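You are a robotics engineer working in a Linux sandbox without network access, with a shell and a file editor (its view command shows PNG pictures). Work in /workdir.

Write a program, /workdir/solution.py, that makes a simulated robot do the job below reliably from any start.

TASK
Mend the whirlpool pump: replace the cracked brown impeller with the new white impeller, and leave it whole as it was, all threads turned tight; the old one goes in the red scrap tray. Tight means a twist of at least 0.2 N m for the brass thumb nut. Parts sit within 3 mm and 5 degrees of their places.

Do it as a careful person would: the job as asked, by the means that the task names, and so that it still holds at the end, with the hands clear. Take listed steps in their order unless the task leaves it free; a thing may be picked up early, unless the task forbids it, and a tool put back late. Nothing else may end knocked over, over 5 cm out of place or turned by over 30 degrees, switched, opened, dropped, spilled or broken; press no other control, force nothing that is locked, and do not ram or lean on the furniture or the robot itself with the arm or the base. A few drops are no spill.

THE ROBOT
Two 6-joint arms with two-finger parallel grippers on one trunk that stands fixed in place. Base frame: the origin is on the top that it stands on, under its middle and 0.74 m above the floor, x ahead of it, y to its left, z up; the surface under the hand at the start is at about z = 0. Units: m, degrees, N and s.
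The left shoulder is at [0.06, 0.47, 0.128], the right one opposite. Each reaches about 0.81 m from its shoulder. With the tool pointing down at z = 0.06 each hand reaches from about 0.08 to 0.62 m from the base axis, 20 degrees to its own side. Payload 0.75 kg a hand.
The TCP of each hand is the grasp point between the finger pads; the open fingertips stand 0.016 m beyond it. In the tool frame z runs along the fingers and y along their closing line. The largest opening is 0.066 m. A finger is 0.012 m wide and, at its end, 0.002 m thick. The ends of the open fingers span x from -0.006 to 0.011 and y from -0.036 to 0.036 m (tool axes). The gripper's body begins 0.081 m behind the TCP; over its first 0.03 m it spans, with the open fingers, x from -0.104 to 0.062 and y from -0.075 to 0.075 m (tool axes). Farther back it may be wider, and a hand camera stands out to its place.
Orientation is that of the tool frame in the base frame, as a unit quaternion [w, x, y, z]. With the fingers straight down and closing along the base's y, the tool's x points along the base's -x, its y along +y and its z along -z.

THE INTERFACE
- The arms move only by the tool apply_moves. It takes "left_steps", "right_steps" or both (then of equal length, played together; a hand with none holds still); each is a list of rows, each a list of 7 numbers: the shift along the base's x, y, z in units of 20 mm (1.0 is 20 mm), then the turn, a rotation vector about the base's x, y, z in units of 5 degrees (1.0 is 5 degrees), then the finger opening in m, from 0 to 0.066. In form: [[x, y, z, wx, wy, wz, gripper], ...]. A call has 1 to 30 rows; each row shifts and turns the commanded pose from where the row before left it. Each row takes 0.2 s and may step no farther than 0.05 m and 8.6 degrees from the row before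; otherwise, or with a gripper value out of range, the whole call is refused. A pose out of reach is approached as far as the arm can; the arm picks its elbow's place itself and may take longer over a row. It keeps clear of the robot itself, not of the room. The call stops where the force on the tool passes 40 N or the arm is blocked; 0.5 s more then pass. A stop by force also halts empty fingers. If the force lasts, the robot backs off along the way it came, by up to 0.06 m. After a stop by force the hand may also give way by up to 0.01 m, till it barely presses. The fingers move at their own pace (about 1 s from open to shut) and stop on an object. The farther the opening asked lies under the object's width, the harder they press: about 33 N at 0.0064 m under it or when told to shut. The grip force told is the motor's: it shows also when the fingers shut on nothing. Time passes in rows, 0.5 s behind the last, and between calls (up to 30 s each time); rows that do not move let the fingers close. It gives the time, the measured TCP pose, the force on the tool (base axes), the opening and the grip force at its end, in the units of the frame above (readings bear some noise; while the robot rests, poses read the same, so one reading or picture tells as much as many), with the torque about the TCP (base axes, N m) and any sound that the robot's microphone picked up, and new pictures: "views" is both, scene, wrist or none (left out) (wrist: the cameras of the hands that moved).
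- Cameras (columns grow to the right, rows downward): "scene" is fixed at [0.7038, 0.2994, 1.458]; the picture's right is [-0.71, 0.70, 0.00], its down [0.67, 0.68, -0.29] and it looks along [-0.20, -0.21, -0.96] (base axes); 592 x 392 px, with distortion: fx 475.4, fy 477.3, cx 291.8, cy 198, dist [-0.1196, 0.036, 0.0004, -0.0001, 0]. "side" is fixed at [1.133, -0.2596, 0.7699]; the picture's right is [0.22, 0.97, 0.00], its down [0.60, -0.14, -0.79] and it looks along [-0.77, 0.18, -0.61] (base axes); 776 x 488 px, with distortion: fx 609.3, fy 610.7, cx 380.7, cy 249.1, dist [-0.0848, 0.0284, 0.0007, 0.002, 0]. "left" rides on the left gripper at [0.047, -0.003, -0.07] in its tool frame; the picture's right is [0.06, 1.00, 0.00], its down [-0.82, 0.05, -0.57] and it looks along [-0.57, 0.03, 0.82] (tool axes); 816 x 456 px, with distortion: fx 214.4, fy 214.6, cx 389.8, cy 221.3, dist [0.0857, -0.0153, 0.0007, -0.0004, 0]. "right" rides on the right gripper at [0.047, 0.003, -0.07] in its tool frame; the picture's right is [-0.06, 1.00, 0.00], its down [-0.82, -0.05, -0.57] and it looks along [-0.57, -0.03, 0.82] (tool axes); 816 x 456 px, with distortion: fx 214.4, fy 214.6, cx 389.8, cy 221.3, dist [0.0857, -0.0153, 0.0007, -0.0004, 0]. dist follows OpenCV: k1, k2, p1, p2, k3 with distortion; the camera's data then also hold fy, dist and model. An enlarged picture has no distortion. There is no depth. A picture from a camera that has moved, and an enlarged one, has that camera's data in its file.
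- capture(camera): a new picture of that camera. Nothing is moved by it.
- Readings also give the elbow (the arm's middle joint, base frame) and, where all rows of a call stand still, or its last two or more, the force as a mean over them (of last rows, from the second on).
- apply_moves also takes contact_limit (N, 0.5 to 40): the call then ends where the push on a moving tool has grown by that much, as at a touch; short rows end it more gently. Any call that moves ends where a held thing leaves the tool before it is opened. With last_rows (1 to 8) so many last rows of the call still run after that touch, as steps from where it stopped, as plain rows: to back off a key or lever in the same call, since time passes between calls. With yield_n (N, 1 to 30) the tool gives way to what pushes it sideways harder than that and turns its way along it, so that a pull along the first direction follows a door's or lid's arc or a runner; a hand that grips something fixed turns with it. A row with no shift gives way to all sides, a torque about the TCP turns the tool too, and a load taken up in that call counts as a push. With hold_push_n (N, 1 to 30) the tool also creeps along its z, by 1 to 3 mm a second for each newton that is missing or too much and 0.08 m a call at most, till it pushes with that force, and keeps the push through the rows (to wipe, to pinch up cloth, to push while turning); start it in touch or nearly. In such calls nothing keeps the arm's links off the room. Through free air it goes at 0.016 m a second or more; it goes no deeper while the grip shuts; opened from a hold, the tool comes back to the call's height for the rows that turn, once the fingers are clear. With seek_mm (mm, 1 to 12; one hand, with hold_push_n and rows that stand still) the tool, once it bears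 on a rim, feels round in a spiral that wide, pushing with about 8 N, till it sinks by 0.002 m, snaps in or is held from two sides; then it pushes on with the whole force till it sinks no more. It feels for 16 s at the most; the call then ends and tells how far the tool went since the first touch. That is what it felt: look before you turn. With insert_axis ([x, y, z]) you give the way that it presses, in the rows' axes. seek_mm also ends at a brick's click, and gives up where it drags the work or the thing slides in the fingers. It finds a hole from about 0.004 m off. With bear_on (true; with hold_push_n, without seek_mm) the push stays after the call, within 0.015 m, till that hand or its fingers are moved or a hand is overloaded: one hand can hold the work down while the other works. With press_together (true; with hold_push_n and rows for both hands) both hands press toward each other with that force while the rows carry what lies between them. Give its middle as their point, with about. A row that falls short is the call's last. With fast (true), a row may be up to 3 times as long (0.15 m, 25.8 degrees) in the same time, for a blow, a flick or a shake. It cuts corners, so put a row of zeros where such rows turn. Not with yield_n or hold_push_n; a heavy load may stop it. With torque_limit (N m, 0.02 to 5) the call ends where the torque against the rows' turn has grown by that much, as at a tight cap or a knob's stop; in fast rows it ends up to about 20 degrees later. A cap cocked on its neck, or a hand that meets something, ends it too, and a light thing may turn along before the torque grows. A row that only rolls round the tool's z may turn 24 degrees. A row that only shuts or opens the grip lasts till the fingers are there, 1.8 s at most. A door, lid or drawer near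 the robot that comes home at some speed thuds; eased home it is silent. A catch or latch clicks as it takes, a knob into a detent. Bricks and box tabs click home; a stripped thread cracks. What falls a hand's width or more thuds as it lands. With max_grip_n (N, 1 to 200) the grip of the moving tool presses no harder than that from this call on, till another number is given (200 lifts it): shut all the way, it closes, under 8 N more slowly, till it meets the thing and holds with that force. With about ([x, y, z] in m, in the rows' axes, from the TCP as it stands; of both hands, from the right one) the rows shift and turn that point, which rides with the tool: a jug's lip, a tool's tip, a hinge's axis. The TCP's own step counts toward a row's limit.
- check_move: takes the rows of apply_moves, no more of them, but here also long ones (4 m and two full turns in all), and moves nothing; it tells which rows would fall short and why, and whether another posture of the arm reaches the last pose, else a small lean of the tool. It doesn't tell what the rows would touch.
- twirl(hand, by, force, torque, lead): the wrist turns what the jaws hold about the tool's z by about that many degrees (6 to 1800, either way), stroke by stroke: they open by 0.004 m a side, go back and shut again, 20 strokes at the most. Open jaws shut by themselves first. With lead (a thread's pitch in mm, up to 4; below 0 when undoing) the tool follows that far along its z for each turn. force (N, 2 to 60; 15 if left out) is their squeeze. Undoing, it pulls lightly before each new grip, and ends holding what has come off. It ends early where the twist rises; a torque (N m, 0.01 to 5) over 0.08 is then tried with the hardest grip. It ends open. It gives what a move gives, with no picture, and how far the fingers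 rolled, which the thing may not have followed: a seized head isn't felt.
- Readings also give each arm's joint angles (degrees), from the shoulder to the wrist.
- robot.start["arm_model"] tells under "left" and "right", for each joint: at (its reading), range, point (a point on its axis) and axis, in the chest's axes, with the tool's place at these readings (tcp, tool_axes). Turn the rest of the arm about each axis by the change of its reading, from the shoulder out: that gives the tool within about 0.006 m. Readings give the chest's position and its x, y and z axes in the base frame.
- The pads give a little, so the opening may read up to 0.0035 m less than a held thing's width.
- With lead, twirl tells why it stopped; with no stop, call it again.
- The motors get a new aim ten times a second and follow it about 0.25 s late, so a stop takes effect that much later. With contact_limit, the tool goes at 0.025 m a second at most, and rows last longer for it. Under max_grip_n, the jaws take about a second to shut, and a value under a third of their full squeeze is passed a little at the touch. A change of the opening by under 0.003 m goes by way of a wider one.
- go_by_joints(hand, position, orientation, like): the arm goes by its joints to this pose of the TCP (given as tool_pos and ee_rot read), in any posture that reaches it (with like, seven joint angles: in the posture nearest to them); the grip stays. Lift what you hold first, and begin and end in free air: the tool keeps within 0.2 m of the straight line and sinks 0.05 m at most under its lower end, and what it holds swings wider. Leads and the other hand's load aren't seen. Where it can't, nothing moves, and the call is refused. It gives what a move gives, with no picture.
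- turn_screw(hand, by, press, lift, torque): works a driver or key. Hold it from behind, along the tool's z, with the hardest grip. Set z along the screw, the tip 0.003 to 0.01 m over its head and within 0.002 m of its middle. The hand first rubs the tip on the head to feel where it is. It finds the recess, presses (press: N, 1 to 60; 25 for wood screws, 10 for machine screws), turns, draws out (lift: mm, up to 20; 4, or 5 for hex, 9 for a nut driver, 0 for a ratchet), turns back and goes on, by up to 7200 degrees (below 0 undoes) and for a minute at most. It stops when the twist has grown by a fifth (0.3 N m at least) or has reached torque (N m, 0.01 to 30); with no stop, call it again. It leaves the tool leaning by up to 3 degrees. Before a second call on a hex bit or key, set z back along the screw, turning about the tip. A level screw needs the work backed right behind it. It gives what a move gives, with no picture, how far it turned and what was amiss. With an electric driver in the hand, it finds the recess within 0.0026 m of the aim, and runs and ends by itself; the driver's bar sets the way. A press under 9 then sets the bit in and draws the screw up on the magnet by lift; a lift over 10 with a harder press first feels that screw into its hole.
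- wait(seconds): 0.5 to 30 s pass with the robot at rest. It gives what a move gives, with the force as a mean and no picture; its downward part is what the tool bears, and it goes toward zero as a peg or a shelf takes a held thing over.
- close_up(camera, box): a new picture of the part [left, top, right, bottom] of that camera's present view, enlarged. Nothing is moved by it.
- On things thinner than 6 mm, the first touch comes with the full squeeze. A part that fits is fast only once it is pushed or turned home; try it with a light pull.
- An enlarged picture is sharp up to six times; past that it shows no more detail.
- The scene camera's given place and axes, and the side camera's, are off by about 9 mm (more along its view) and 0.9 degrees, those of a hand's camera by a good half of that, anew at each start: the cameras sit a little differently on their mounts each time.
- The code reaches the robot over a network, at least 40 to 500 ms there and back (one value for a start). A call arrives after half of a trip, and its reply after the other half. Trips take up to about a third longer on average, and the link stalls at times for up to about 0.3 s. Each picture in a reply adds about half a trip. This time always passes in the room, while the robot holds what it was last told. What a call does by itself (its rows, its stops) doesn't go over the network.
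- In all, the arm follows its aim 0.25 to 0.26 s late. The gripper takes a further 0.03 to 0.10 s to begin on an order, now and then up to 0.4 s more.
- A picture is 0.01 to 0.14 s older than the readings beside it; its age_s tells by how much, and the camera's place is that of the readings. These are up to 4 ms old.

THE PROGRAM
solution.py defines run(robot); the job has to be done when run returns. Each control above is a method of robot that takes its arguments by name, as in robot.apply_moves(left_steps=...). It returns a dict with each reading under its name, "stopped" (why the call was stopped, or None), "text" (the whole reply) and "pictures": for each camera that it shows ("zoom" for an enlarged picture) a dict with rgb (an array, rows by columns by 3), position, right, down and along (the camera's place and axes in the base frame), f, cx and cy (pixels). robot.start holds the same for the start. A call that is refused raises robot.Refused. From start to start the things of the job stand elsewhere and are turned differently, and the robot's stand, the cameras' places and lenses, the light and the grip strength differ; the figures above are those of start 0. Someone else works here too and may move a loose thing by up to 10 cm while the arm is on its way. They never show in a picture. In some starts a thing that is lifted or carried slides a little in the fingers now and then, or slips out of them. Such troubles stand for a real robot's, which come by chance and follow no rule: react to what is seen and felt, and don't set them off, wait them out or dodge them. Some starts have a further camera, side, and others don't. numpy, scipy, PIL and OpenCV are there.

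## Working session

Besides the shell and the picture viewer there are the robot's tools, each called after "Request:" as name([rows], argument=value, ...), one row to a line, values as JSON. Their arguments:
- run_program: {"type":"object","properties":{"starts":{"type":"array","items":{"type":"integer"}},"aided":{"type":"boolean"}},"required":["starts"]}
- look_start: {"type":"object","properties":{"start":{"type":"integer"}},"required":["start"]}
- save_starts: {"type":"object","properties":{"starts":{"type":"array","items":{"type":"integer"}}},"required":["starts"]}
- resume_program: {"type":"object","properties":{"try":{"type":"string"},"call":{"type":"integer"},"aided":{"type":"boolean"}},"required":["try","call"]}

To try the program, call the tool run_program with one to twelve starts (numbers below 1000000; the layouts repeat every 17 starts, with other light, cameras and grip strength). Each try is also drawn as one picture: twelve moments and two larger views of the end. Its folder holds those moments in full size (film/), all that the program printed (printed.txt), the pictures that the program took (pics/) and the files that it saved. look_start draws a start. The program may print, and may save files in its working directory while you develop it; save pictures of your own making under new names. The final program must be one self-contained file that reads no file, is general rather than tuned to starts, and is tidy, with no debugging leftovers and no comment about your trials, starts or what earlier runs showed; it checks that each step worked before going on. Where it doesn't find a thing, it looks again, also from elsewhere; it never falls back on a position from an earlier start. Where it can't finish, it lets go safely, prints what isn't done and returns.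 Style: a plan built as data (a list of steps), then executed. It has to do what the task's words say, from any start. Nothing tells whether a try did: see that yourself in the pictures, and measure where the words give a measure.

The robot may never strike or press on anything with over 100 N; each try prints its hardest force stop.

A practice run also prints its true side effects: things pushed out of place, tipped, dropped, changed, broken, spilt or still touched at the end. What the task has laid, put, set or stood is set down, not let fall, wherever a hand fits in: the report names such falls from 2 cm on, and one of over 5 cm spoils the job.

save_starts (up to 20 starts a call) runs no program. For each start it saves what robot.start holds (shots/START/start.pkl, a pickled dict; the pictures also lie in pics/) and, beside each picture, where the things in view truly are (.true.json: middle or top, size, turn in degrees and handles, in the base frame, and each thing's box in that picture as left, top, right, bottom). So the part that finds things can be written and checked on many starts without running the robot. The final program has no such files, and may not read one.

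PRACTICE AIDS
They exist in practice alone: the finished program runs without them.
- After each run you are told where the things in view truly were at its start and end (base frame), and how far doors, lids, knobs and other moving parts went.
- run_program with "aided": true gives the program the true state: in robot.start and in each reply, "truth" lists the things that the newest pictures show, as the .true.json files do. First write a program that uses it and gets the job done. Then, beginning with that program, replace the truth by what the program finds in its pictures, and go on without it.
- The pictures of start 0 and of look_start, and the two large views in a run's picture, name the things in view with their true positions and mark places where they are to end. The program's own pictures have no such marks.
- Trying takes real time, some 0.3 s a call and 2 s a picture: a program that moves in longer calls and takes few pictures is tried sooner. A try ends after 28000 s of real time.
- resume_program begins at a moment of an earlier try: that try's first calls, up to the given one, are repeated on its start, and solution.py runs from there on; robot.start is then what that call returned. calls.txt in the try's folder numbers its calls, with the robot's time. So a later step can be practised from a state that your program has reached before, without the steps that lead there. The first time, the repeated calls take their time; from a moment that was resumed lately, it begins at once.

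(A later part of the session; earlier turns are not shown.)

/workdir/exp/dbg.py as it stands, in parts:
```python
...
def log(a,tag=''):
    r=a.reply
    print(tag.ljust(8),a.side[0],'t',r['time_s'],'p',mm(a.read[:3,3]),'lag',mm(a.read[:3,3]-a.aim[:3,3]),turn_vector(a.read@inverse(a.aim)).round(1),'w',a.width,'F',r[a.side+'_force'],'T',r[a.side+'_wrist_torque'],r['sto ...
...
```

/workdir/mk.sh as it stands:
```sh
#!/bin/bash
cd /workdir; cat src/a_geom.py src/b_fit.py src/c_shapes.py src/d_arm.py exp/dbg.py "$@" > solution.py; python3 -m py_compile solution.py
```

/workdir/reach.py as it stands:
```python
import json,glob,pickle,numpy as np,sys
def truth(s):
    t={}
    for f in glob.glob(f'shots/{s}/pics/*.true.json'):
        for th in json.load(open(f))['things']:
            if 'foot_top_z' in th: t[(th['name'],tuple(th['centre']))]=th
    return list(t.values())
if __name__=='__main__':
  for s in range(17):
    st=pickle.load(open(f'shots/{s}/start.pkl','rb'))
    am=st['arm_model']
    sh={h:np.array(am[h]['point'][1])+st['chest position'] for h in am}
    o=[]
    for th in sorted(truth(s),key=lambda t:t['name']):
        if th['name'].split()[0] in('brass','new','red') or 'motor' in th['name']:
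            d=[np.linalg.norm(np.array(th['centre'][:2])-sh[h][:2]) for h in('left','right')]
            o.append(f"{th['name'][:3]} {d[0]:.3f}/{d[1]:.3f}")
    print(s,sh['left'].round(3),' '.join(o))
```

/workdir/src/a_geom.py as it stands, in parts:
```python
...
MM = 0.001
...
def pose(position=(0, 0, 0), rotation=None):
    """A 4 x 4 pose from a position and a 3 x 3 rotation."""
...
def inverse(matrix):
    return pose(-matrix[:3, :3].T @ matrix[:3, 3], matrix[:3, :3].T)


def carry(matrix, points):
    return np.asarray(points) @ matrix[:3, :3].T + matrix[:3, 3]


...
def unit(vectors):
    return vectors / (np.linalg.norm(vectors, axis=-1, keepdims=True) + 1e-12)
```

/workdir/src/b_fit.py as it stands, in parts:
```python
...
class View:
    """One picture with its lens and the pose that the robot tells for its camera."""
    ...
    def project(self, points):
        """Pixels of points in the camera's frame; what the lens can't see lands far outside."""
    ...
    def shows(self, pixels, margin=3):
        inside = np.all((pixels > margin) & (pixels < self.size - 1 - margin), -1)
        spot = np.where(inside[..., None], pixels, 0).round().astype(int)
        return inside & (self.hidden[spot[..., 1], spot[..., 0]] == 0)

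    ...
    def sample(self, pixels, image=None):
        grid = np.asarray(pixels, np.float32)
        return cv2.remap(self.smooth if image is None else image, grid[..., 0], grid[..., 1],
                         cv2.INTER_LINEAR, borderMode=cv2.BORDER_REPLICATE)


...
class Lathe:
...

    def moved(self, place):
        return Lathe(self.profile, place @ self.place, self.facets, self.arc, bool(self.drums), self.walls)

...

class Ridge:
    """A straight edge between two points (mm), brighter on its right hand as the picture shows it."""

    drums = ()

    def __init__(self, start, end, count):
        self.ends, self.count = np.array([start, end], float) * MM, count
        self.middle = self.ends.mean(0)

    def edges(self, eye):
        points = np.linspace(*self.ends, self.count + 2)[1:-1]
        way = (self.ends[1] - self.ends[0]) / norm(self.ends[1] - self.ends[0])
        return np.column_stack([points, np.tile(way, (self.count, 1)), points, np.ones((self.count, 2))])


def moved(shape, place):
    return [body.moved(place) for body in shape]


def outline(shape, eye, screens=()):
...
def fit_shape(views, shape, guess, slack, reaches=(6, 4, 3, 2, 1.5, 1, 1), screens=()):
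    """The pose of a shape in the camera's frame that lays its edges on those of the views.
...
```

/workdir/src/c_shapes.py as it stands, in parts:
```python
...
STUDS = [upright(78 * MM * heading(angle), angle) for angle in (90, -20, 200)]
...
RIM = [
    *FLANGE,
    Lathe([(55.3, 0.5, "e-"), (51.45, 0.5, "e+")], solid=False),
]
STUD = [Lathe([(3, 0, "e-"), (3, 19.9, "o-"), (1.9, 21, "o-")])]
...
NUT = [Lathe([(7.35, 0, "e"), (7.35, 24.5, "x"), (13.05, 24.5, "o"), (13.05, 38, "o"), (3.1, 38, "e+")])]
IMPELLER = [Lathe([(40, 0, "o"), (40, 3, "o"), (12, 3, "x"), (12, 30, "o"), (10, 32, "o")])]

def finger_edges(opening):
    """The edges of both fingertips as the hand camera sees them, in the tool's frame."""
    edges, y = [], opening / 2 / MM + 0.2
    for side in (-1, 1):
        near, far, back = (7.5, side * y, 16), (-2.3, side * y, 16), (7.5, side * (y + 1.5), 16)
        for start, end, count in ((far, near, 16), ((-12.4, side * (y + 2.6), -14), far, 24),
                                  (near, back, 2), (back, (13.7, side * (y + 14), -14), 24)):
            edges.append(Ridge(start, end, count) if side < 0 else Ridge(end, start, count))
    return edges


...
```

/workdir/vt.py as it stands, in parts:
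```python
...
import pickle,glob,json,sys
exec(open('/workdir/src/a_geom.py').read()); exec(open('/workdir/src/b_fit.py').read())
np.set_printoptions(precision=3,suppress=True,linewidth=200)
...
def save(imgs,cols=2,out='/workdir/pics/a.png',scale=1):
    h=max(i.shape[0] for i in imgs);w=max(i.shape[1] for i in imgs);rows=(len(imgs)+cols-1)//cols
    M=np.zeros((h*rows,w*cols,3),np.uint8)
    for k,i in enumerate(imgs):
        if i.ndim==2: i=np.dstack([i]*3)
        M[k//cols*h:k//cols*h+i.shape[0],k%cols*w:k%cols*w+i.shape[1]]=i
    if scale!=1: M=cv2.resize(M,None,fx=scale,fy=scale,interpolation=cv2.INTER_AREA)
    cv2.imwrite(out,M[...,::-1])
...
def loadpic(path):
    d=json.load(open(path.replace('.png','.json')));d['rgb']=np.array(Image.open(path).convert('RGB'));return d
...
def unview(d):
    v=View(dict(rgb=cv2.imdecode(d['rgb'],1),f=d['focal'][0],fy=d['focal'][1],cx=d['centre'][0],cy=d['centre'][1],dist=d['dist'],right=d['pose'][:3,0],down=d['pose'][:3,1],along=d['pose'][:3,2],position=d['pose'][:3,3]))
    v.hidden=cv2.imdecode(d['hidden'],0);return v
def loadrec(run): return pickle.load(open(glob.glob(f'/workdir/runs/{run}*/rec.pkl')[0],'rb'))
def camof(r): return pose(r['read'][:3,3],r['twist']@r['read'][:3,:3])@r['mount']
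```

View /workdir/pics/a.png

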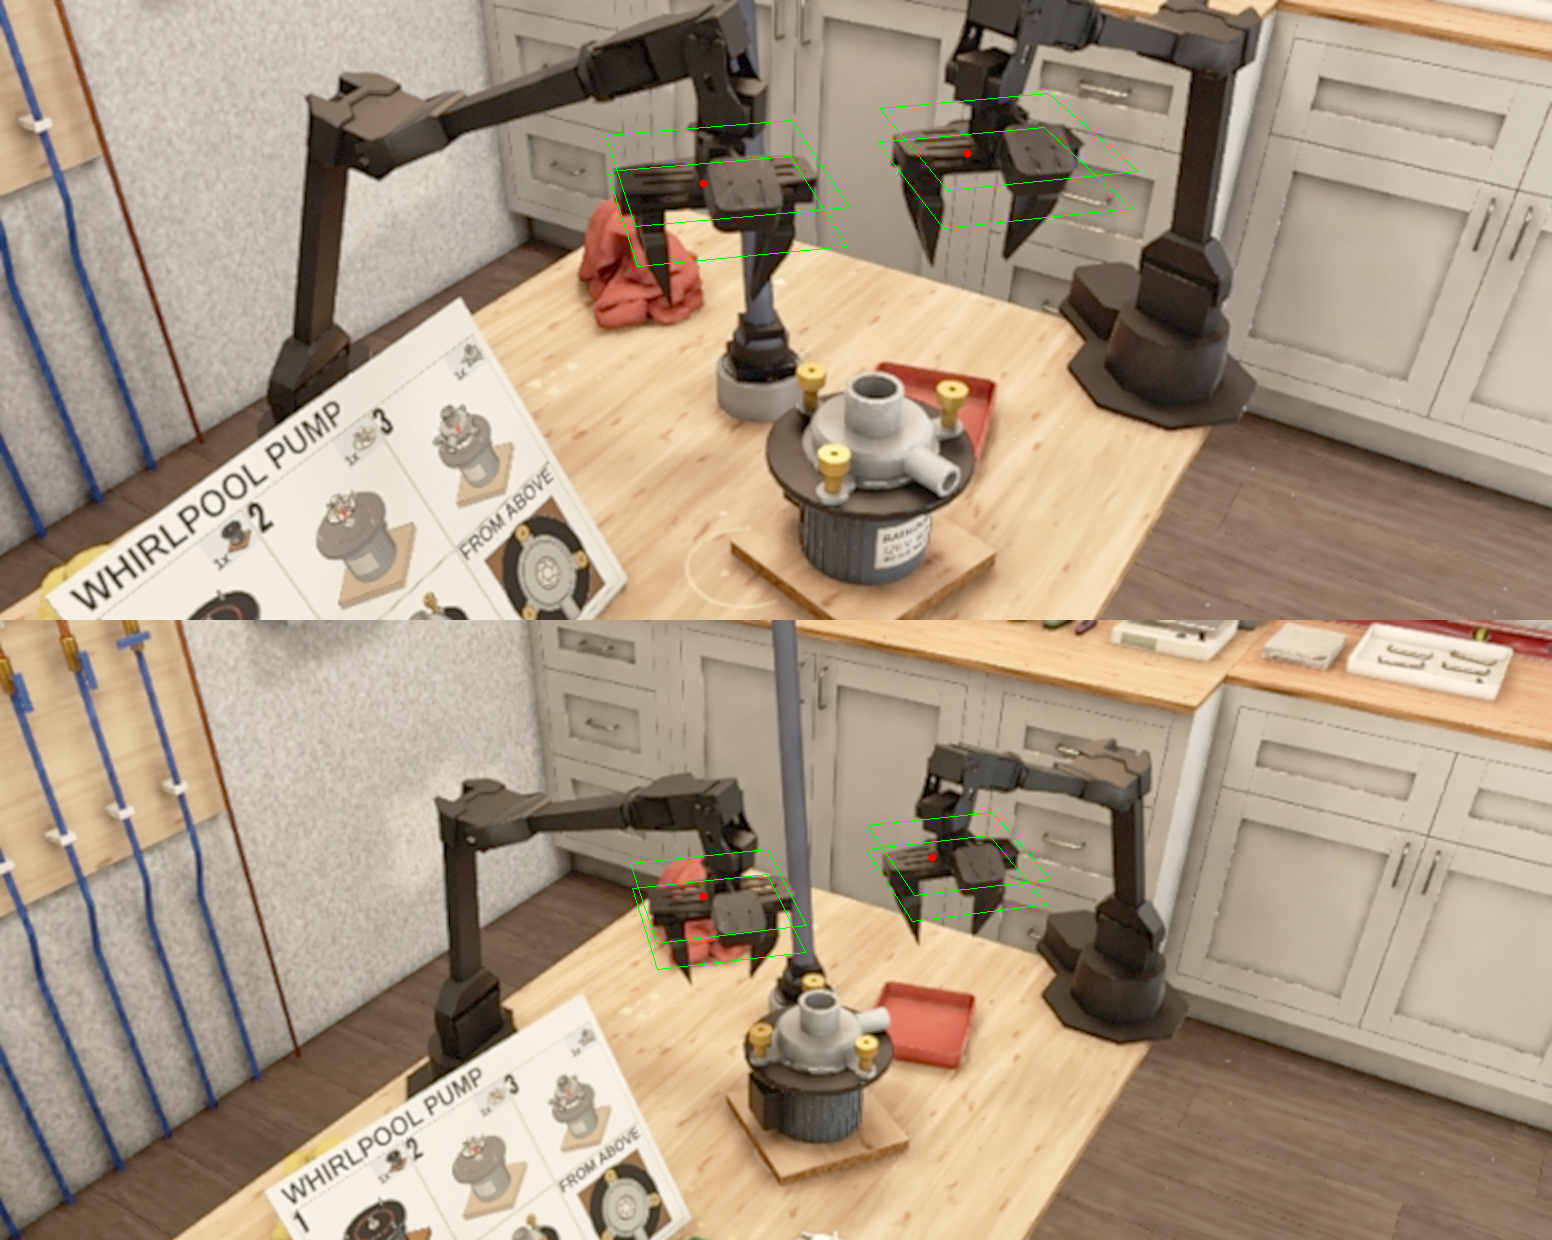

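```bash
cd /workdir && awk '/== nut 2/,/== nut 0/' runs/010_start0/printed.txt | cut -c1-175 | head -50; python3 - <<'E'
import json,glob
import numpy as np
exec(open('/workdir/reach.py').read().split("if __name__")[0])
for s in range(17):
    T=truth(s);g=lambda n:[t for t in T if n in t['name']][:1]
    print(s,*[f"{n}:{t['centre'][0]:.2f},{t['centre'][1]:.2f},{t['yaw']:.0f}" for n in('motor','brown','white','red scrap','green','leaflet') for t in g(n)])
E
```

```text
== nut 2 0.566649227257907 -58.56575125430934 20
hover    l t 201.2 p [355.4  -9.6 214.3] lag [-0.2  3.9 -4. ] [ 0.2  1.1 -0. ] w 0.04 F [-5.1, 10.2, -2.7] T [0.14, 0.22, 0.01] 
    hover pump 0.83 264 twist [-2.6  0.2  0. ] [298.9  39.4 132.6] yaw 118.2 ax [-0. -0.]
    near pump 0.84 312 twist [-2.4  0.3  0. ] [299.2  39.1 133. ] yaw 118.3 ax [ 0. -0.]
    settled 2 [ 0.4 -0.3 -6.1]
    down pump 0.79 287 twist [-2.3  0.5  0. ] [299.3  39.  134.9] yaw 118.3 ax [-0. -0.]
    settled 2 [ 0.  -0.1  0. ]
         l t 215.2 p [357.6 -13.  177.9] lag [  0.1   2.  -18.9] [1.7 2.2 0.1] w 0.038 F [-0.1, -0.8, -6.2] T [0.04, -0.09, 0.0] 
    at55 pump 0.81 328 twist [-1.9 -0.   0. ] [299.3  38.9 135. ] yaw 118.8 ax [0. 0.]
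         l t 217.8 p [356.  -10.4 174.4] lag [-1.6  2.5 -3.5] [ 0.3  0.3 -0.5] w 0.038 F [-9.9, 20.8, -7.1] T [-0.19, -0.01, -0.08] 
    at0 pump 0.77 277 twist [-2.7  0.1  0. ] [299.5  39.8 133.8] yaw 118.3 ax [-0.  0.]
         l t 220.9 p [358.1 -12.8 163.5] lag [  0.2  -0.3 -14.5] [ 1.1  1.3 -0.1] w 0.038 F [12.1, -21.2, 4.1] T [0.22, 0.02, 0.0] 
    at-55 pump 0.74 223 twist [-2.7  0.6  0. ] [299.1  39.5 132.6] yaw 117.9 ax [ 0. -0.]
         l t 224.2 p [355.6 -10.7 173.5] lag [-2.1  1.4 -3.3] [0.9 1.5 0.2] w 0.038 F [-15.1, 19.0, -7.3] T [-0.07, -0.22, 0.07] 
    settled 2 [-0.3 -0.3  0.6]
shut     l t 229.9 p [357.  -12.9 176.7] lag [  1.9  -0.3 -15.6] [ 1.5  2.3 -0.1] w 0.0262 F [19.9, -25.5, 6.4] T [0.28, 0.3, -0.13] 
stroke0  l t 233.9 p [358.  -12.5 179. ] lag [1.  0.3 3.4] [-1.1 -0.6 -0.1] w 0.0262 F [-4.9, 14.3, -0.1] T [-0.48, 0.09, -0.11] 
shut     l t 241.1 p [358.4 -10.3 172.7] lag [ 1.4  2.5 -2.9] [0.7 1.4 0.2] w 0.0257 F [-4.5, 7.5, 0.0] T [-0.04, -0.21, 0.12] 
stroke1  l t 244.9 p [355.4 -12.7 175.1] lag [-1.6  0.1 -0.5] [-0.7  0.1 -0.6] w 0.0254 F [-6.7, 16.5, 0.2] T [-0.41, -0.02, -0.1] 
stroke2  l t 256.2 p [355.5 -12.5 175.1] lag [-1.5  0.3 -0.5] [-0.5  0.  -0.5] w 0.025 F [-4.3, 9.2, -0.7] T [-0.17, 0.17, -0.08] 
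    s3 pump 0.72 215 twist [-1.9  0.1  0. ] [299.3  38.5 135.6] yaw 118.8 ax [-0. -0.]
    [([0.295, 0.035, 0.081], 119.0, 0)]
    s7 pump 0.70 227 twist [-1.9  0.1  0. ] [299.4  38.6 135.4] yaw 118.8 ax [0. 0.]
    [([0.295, 0.035, 0.081], 119.0, 0)]
    s11 pump 0.74 221 twist [-1.9  0.1  0. ] [299.4  38.7 135.3] yaw 118.8 ax [-0.  0.]
    [([0.295, 0.035, 0.081], 119.0, 0)]
    s15 pump 0.71 221 twist [-1.8  0.1  0. ] [299.8  38.6 135.5] yaw 118.8 ax [ 0. -0.]
    [([0.295, 0.035, 0.081], 119.0, 0)]
    s19 pump 0.73 224 twist [-1.8  0.1  0. ] [299.4  38.5 135.5] yaw 118.8 ax [-0. -0.]
    [([0.295, 0.035, 0.081], 119.0, 0)]
stroke20 l t 471.0 p [356.3 -13.2 178.2] lag [-1.8 -0.3 -0.3] [-0.7 -0.  -0.6] w 0.0251 F [-6.8, 15.4, -0.9] T [-0.3, -0.01, -0.06] 
stroke21 l t 482.4 p [357.  -12.8 178.7] lag [-1.1  0.1  0.2] [-0.8 -0.2 -0.6] w 0.0252 F [-5.4, 11.6, -0.7] T [-0.39, -0.05, -0.12] 
    free pump 0.69 162 twist [-2.6  0.   0. ] [299.6  39.5 132.8] yaw 118.3 ax [-0.  0.]
    nut on stud 0.80 316 [-0.3 -0.1 12.3] yaw 0.0 ax [-0.3 -0.3]
    settled 2 [0.6 0.2 1.3]
grip     l t 493.4 p [357.8 -12.4 182.8] lag [  0.2   0.8 -17.2] [1.5 1.8 0.1] w 0.0265 F [7.8, -11.7, 0.1] T [0.14, 0.24, -0.01] 
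lift     l t 494.9 p [357.9 -12.2 188. ] lag [  0.3   1.  -18. ] [1.5 1.7 0.1] w 0.0264 F [-1.0, 3.3, -7.6] T [-0.24, -0.08, -0.01] 
lift     l t 496.5 p [357.8 -12.4 197. ] lag [  0.2   0.8 -15. ] [1.2 1.5 0.1] w 0.0264 F [-3.7, 6.0, -8.3] T [-0.19, -0.13, -0.02] 
lift     l t 498.2 p [357.8 -12.5 206.5] lag [  0.2   0.7 -11.5] [ 0.9  1.3 -0.1] w 0.0264 F [-3.8, 3.8, -5.1] T [-0.18, -0.22, 0.08] 
lift     l t 499.7 p [357.5 -11.9 214.6] lag [-0.1  1.3 -9.4] [ 0.9  1.2 -0.2] w 0.0264 F [-6.9, 12.0, -8.1] T [-0.14, -0.27, 0.03] 
    lifted pump 0.80 181 twist [-2.7  0.   0. ] [299.9  38.5 132.8] yaw 118.4 ax [0. 0.]
    nut in hand 0.87 176 [357.9 -13.1 177.6] yaw -41.9 ax [-0.7  2.3]
    before [357.8 -12.2 176.9] yaw -41.9 ax [-1.   0.6]
above    l t 506.9 p [218.6 251.6  55.1] lag [-1.4  1.6  6.1] [-0.6  0.6 -0.1] w 0.0264 F [1.1, -0.3, 4.0] T [0.03, 0.15, 0.06] 
lower    l t 508.0 p [219.4 251.1  51.6] lag [-0.6  1.1  5.6] [-0.6  0.6  0.2] w 0.0264 F [1.8, -0.2, 5.0] T [0.16, 0.2, 0.07] 
lower    l t 509.2 p [219.1 250.8  48.7] lag [-0.9  0.8  5.7] [-0.6  0.5  0.2] w 0.0264 F [1.2, -0.3, 4.4] T [0.15, 0.21, 0.09] 
lower    l t 510.4 p [219.2 251.1  45.8] lag [-0.8  1.1  5.8] [-0.5  0.5  0.2] w 0.0264 F [1.7, -0.2, 4.1] T [0.18, 0.18, 0.07] 
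lower    l t 511.5 p [219.3 250.6  42.6] lag [-0.7  0.6  5.6] [-0.7  0.4  0.2] w 0.0264 F [1.4, -1.2, 4.4] T [0.16, 0.19, 0.09] 
lower    l t 512.6 p [219.3 250.7  39.6] lag [-0.7  0.7  5.6] [-0.5  0.5  0.1] w 0.0264 F [0.9, -0.9, 4.2] T [0.21, 0.21, 0.04] 
lower    l t 513.8 p [219.2 250.2  36.9] lag [-0.8  0.2  5.9] [-0.7  0.6 -0.1] w 0.0264 F [1.2, -1.0, 5.5] T [0.17, 0.21, 0.07] 
0 motor:0.29,0.03,119 brown:0.29,0.03,119 white:0.56,-0.10,-178 red scrap:0.10,0.16,150 green:0.52,-0.25,135 leaflet:0.38,-0.40,140
1 motor:0.31,0.07,121 brown:0.31,0.07,121 white:0.49,-0.13,-72 red scrap:0.07,0.19,126 green:0.47,-0.15,129 leaflet:0.37,-0.35,128
2 motor:0.28,-0.02,147 brown:0.28,-0.02,147 white:0.40,0.17,73 red scrap:0.06,0.20,169 leaflet:0.43,-0.41,140
3 motor:0.24,-0.05,-170 brown:0.24,-0.05,-170 white:0.47,-0.10,38 red scrap:0.07,0.16,151 green:0.52,-0.25,135 leaflet:0.43,-0.46,129
4 motor:0.17,0.07,-94 brown:0.17,0.07,-94 white:0.19,0.27,-64 red scrap:0.21,-0.28,-77 green:0.20,0.29,-88 leaflet:0.40,0.33,-88
5 motor:0.38,0.07,125 brown:0.38,0.07,125 white:0.52,-0.14,-85 red scrap:0.05,0.23,141 green:0.52,-0.18,135 leaflet:0.40,-0.33,136
6 motor:0.18,-0.08,140 brown:0.18,-0.08,140 white:0.42,-0.15,90 green:0.52,-0.25,132 leaflet:0.40,-0.43,130
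7 motor:0.32,0.04,97 brown:0.32,0.04,97 white:0.49,-0.08,-160 red scrap:0.09,0.14,129 green:0.54,-0.27,127 leaflet:0.37,-0.45,131
8 motor:0.30,-0.05,-178 brown:0.30,-0.05,-178 white:0.49,-0.25,-139 red scrap:0.10,0.15,154 green:0.52,-0.25,135 leaflet:0.43,-0.46,142
9 motor:0.23,-0.07,177 brown:0.23,-0.07,177 white:0.52,-0.25,-14 green:0.52,-0.21,129 leaflet:0.41,-0.41,129
10 motor:0.34,0.07,112 brown:0.34,0.07,112 white:0.51,-0.13,-141 red scrap:0.04,0.21,156 green:0.52,-0.18,132 leaflet:0.44,-0.39,134
11 motor:0.25,0.02,107 brown:0.25,0.02,107 white:0.49,-0.20,172 red scrap:0.07,0.24,103 green:0.50,-0.17,129 leaflet:0.39,-0.38,139
12 motor:0.18,-0.01,-76 brown:0.18,-0.01,-76 white:0.24,0.18,150 red scrap:0.22,-0.24,-82 green:0.22,0.37,-98 leaflet:0.43,0.37,-88
13 motor:0.19,-0.05,123 brown:0.19,-0.05,123 white:0.47,-0.05,-157 red scrap:0.09,0.25,137 green:0.53,-0.19,149 leaflet:0.39,-0.38,138
14 motor:0.17,-0.10,126 brown:0.17,-0.10,126 white:0.56,-0.07,133 red scrap:0.38,0.04,138 green:0.51,-0.25,134 leaflet:0.40,-0.42,140
15 motor:0.22,-0.01,-51 brown:0.22,-0.01,-51 white:0.26,0.33,-167 red scrap:0.25,-0.25,-93 green:0.24,0.34,-97 leaflet:0.45,0.38,-93
16 motor:0.26,-0.05,176 brown:0.26,-0.05,176 white:0.51,-0.02,-156 red scrap:0.05,0.21,104 green:0.51,-0.18,139 leaflet:0.45,-0.39,135
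```

```bash
cd /workdir && export OMP_NUM_THREADS=1 && cat > sc.py <<'E'
from vt import *
exec(open('/workdir/reach.py').read().split("if __name__")[0])
def scenes():
    for s in range(17,29):
        yield s,View(loadpic(sorted(glob.glob(f'runs/011_start{s}/pics/00[2-9]_scene.png'))[0]))
    for s in range(17): yield s,View(loadpic(f'shots/{s}/pics/000_scene.png'))
def thing(s,n): return [t for t in truth(s%17) if n in t['name']]
E
cat > t9.py <<'E'
from sc import *
def plan(v,z,res=0.004):
    x,y=np.meshgrid(np.arange(-0.4,0.8,res),np.arange(-0.7,0.7,res),indexing='ij')
    px=v.project(carry(inverse(v.pose),np.dstack([x,y,np.full_like(x,z)])))
    return v.sample(px)*v.shows(px)[...,None]
ims=[]
for s,v in list(scenes())[:12]:
    p=plan(v,0);L=np.log(p+8)
    rg=L[...,0]-L[...,1];gb=L[...,1]-L[...,2]
    g=lambda a,lo,hi:np.dstack([np.clip((a-lo)/(hi-lo)*255,0,255).astype(np.uint8)]*3)
    def at(n,d=(0,0,0)):
        t=thing(s,n)
        if not t: return None
        px=v.project(carry(inverse(v.pose),np.array(t[0]['centre'])+d)).round().astype(int);return np.median(v.rgb[px[1]-3:px[1]+4,px[0]-3:px[0]+4].reshape(-1,3),0)
    m=(rg>0.08)&(rg<.45)&(gb>.12)&(gb<.7)&(p[...,0]>150)
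    print(s,'wood',np.median(p[m],0).round(),'floor',np.median(p[(p[...,0]>30)&(p[...,0]<150)],0).round(),'imp',at('white'),'red',at('red scrap'),'green',at('green'))
    if s in(17,18,21,28): ims+=[p.astype(np.uint8),g(rg,-.2,.8),g(gb,-.1,.8),g(L[...,0],4,5.6)]
save(ims,cols=4)
E
python3 t9.py
```

```text
17 wood [236. 194. 140.] floor [94. 63. 46.] imp [243. 230. 216.] red [221.  93.  69.] green [154. 181. 129.]
18 wood [254. 219. 154.] floor [107.  73.  56.] imp [255. 254. 241.] red [255. 115.  84.] green [255. 243. 221.]
19 wood [238. 191. 129.] floor [93. 65. 47.] imp [191. 169. 140.] red [230. 101.  71.] green None
20 wood [231. 188. 130.] floor [95. 65. 48.] imp [253. 251. 235.] red [220.  97.  68.] green [141. 172. 114.]
21 wood [229. 174. 113.] floor [89. 60. 44.] imp [236. 215. 190.] red [200.  60.  41.] green [203. 201. 165.]
22 wood [235. 195. 136.] floor [88. 61. 45.] imp [255. 255. 245.] red [220.  96.  70.] green [142. 176. 118.]
23 wood [224. 186. 135.] floor [87. 60. 48.] imp [235. 224. 210.] red None green [141. 173. 120.]
24 wood [228. 190. 142.] floor [87. 62. 50.] imp [208. 193. 173.] red [207.  87.  68.] green [152. 183. 138.]
25 wood [218. 180. 125.] floor [85. 61. 46.] imp [176. 168. 148.] red [200.  85.  62.] green [230. 222. 204.]
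26 wood [222. 181. 124.] floor [87. 59. 43.] imp [187. 178. 160.] red None green [132. 164. 114.]
27 wood [214. 172. 114.] floor [78. 53. 37.] imp [164. 148. 122.] red [202.  84.  59.] green [239. 230. 209.]
28 wood [228. 200. 151.] floor [101.  73.  55.] imp [195. 187. 170.] red [227. 133.  99.] green [177. 192. 163.]
```

View /workdir/pics/a.png

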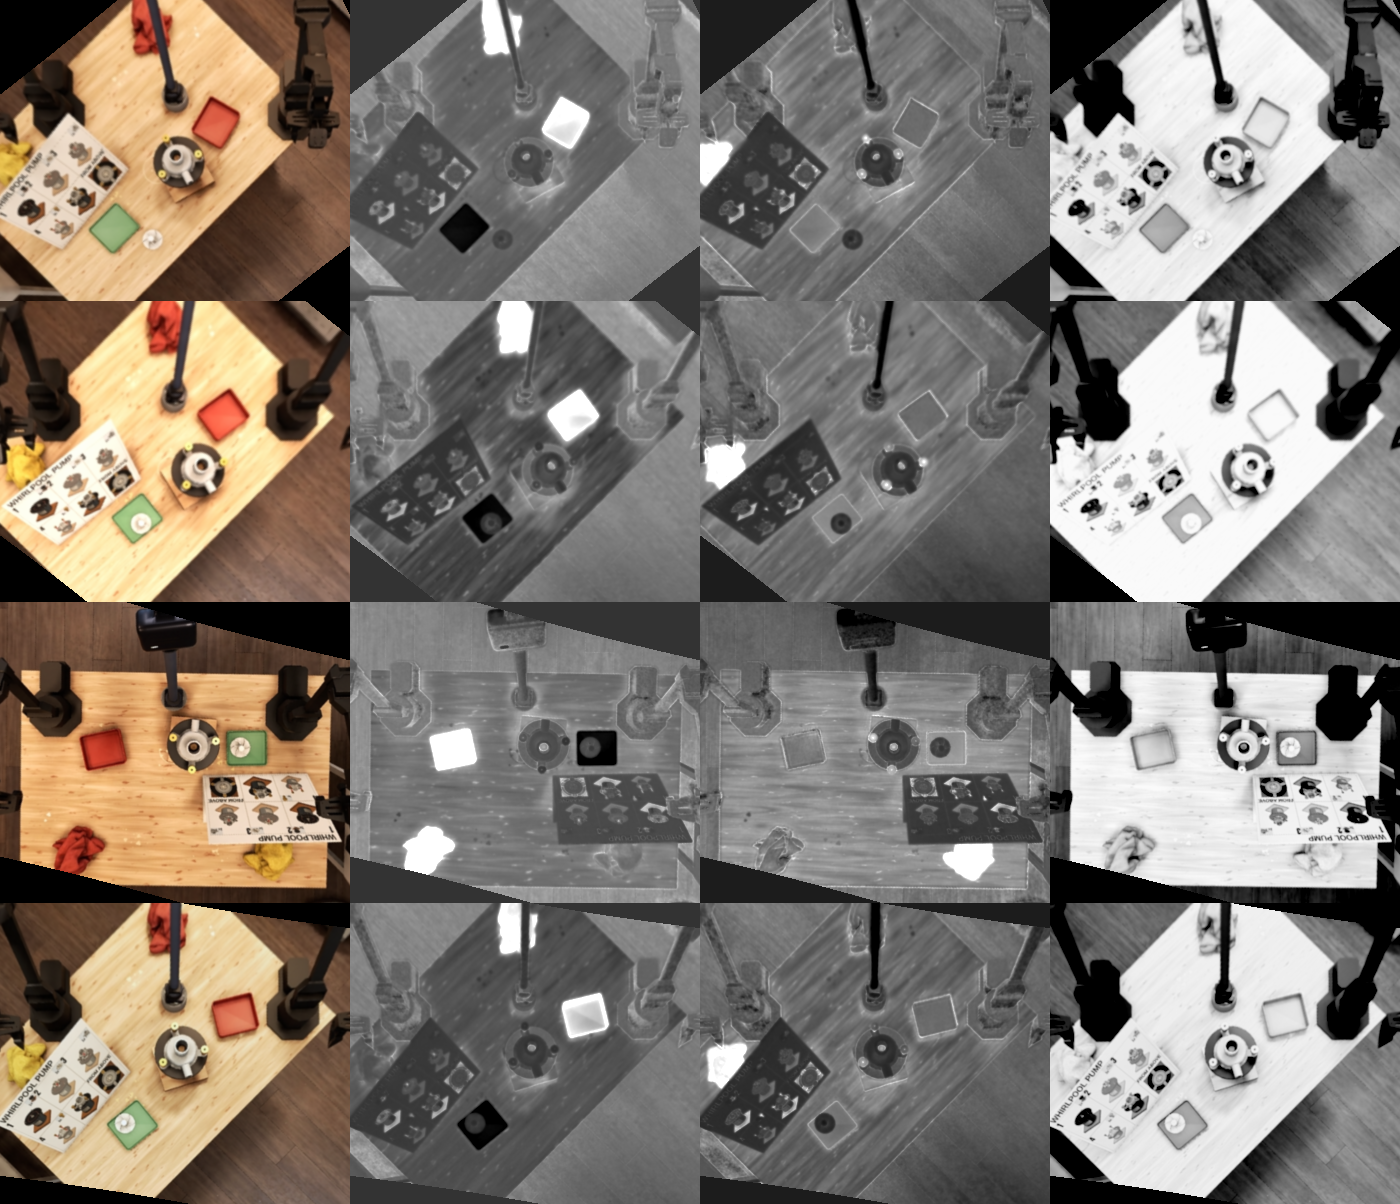

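```bash
cd /workdir && export OMP_NUM_THREADS=1 && python3 - <<'E'
s=open('src/b_fit.py').read()
a=s.index('class Ridge:');b=s.index('def moved(')
s=s[:a]+'''class Ridge:
    """A straight edge between two points (mm). With a sign of 1 it is brighter on its right hand in the picture."""

    drums = ()

    def __init__(self, start, end, count, sign=0):
        self.ends, self.count, self.sign = np.array([start, end], float) * MM, count, sign
        self.middle = self.ends.mean(0)

    def moved(self, place):
        return Ridge(*carry(place, self.ends) / MM, self.count, self.sign)

    def edges(self, eye):
        points = np.linspace(*self.ends, self.count + 2)[1:-1]
        rest = np.ones((self.count, 1))
        return np.hstack([points, rest * unit(self.ends[1] - self.ends[0]), points, rest * self.sign, rest])


'''+s[b:]
open('src/b_fit.py','w').write(s)
s=open('src/c_shapes.py').read()
s=s.replace("Ridge(start, end, count) if side < 0 else Ridge(end, start, count)","Ridge(start, end, count, -side)")
s=s.replace('[(40, 0, "o"), (40, 3, "o"), (12, 3, "x"), (12, 30, "o"), (10, 32, "o")])]','[(40, 0, "o"), (40, 3, "o"), (12, 3, "x"), (12, 30.4, "o"), (10.4, 32, "o")], facets=32)]')
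open('src/c_shapes.py','w').write(s)
E
cat > t9.py <<'E'
from vt import *
R=loadrec('013');ST=[b for s in STUDS for b in moved(STUD,s)];OLD=RIM+ST+moved(IMPELLER,pose([0,0,.004]))
ims=[];G=[]
for i in(11,12,13):
    r=R[i];vs=[unview(v) for v in r['views']];at,sh,n=fit_shape(vs,OLD,inverse(camof(r))@r['at'],np.array([5,5,5,2,2,2.]));at=at@pose([0,0,.004]);G.append((vs,at))
    x,y=np.meshgrid(np.arange(-50,50,.25),np.arange(50,-50,-.25))
    ims.append(vs[1].sample(vs[1].project(carry(at,np.dstack([x,y,np.full_like(x,15)])*MM))).astype(np.uint8))
ims.append(np.mean(ims,0).astype(np.uint8))
save(ims,cols=4)
E
python3 t9.py
```

```text
Traceback (most recent call last):
  File "/workdir/t9.py", line 1, in <module>
    from vt import *
  File "/workdir/vt.py", line 3, in <module>
    exec(open('/workdir/src/a_geom.py').read()); exec(open('/workdir/src/b_fit.py').read())
                                                 ~~~~^^^^^^^^^^^^^^^^^^^^^^^^^^^^^^^^^^^^^^
  File "<string>", line 178
    def edges(self, eye):
                         ^
IndentationError: unindent does not match any outer indentation level
```

View /workdir/pics/a.png

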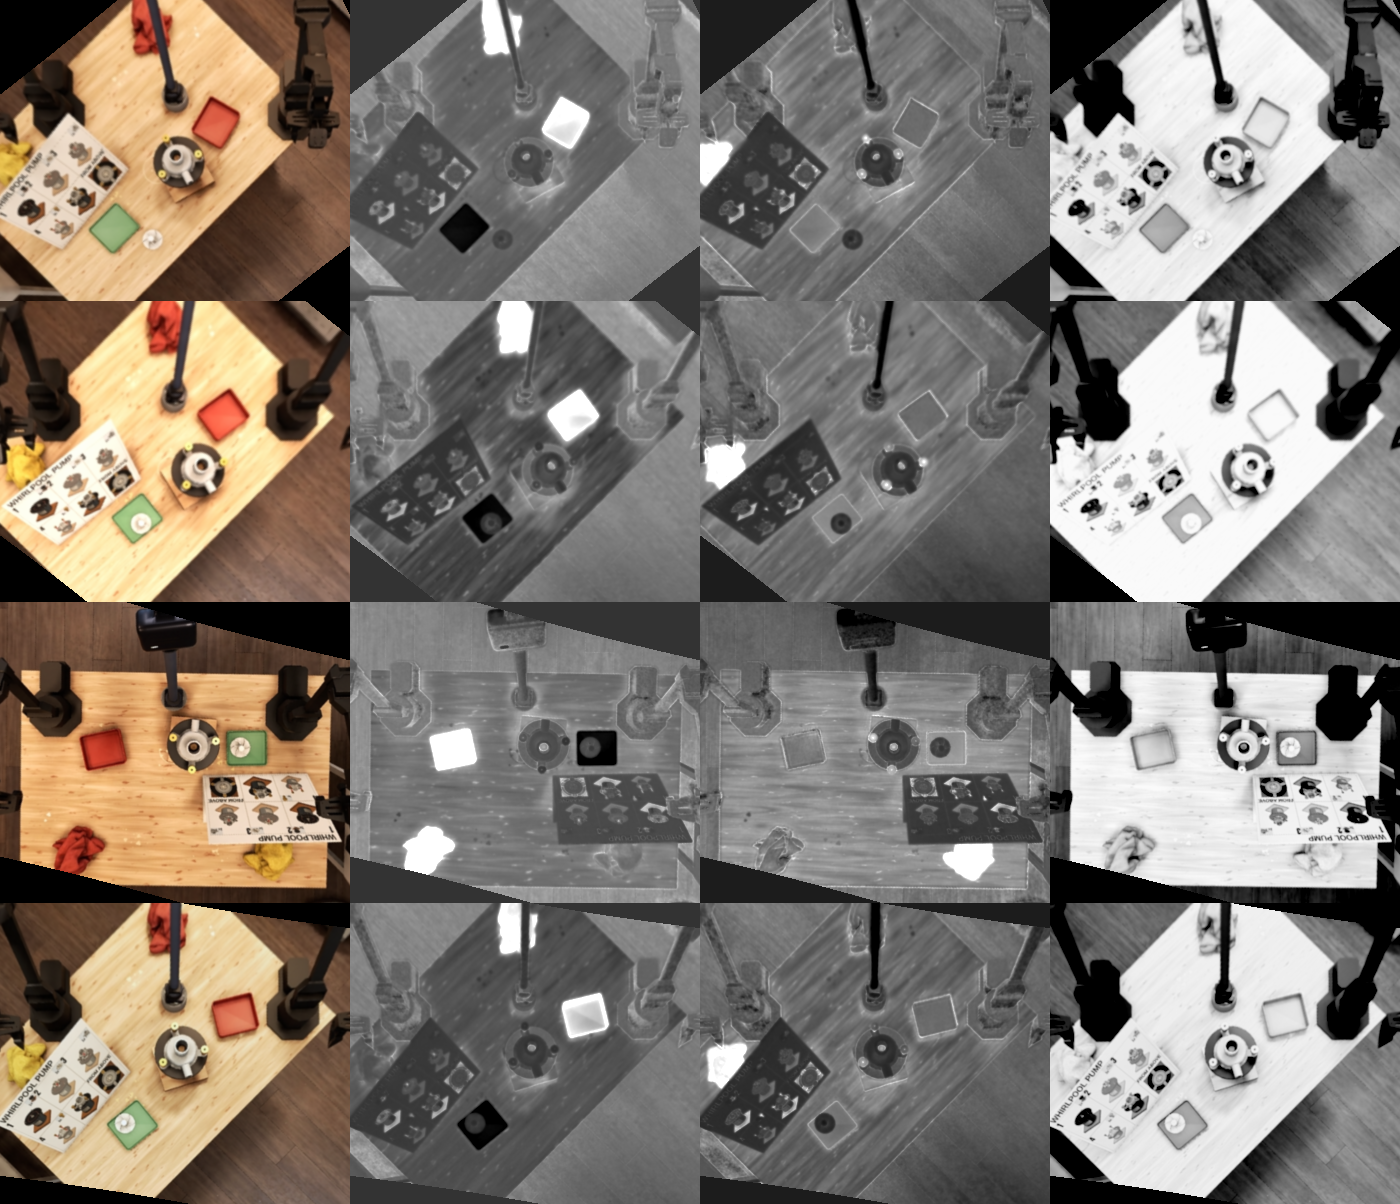

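```bash
cd /workdir && export OMP_NUM_THREADS=1 && git init -q 2>/dev/null; python3 - <<'E'
s=open('src/b_fit.py').read()
i=s.index("rest * self.sign, rest])\n\n\n")+len("rest * self.sign, rest])\n\n\n")
j=s.index("def moved(shape, place):")
s=s[:i]+s[j:]
open('src/b_fit.py','w').write(s)
E
grep -n "^class\|^def" src/b_fit.py | tr '\n' ' '; printf 'runs\nshots\npics\n*.pkl\nstart0\n__pycache__\n' > .gitignore; git add -A >/dev/null; git -c user.name=a -c user.email=a@b commit -qm "base" ; python3 t9.py
```

```text
3:class View: 67:class Lathe: 157:class Ridge: 175:def moved(shape, place): 179:def outline(shape, eye, screens=()): 189:def trace(view, rows, at): 198:def match_edges(view, pixels, normals, signs, reach): 217:def nudge(at, step, pivot): 223:def fit_shape(views, shape, guess, slack, reaches=(6, 4, 3, 2, 1.5, 1, 1), screens=()): 261:def search_shape(view, shape, guesses, span, blur=3, keep=4, screens=()): 285:def find_shape(view, shape, guesses, span, slack, blur=3, keep=4, screens=()): bash: git: command not found
bash: git: command not found
```

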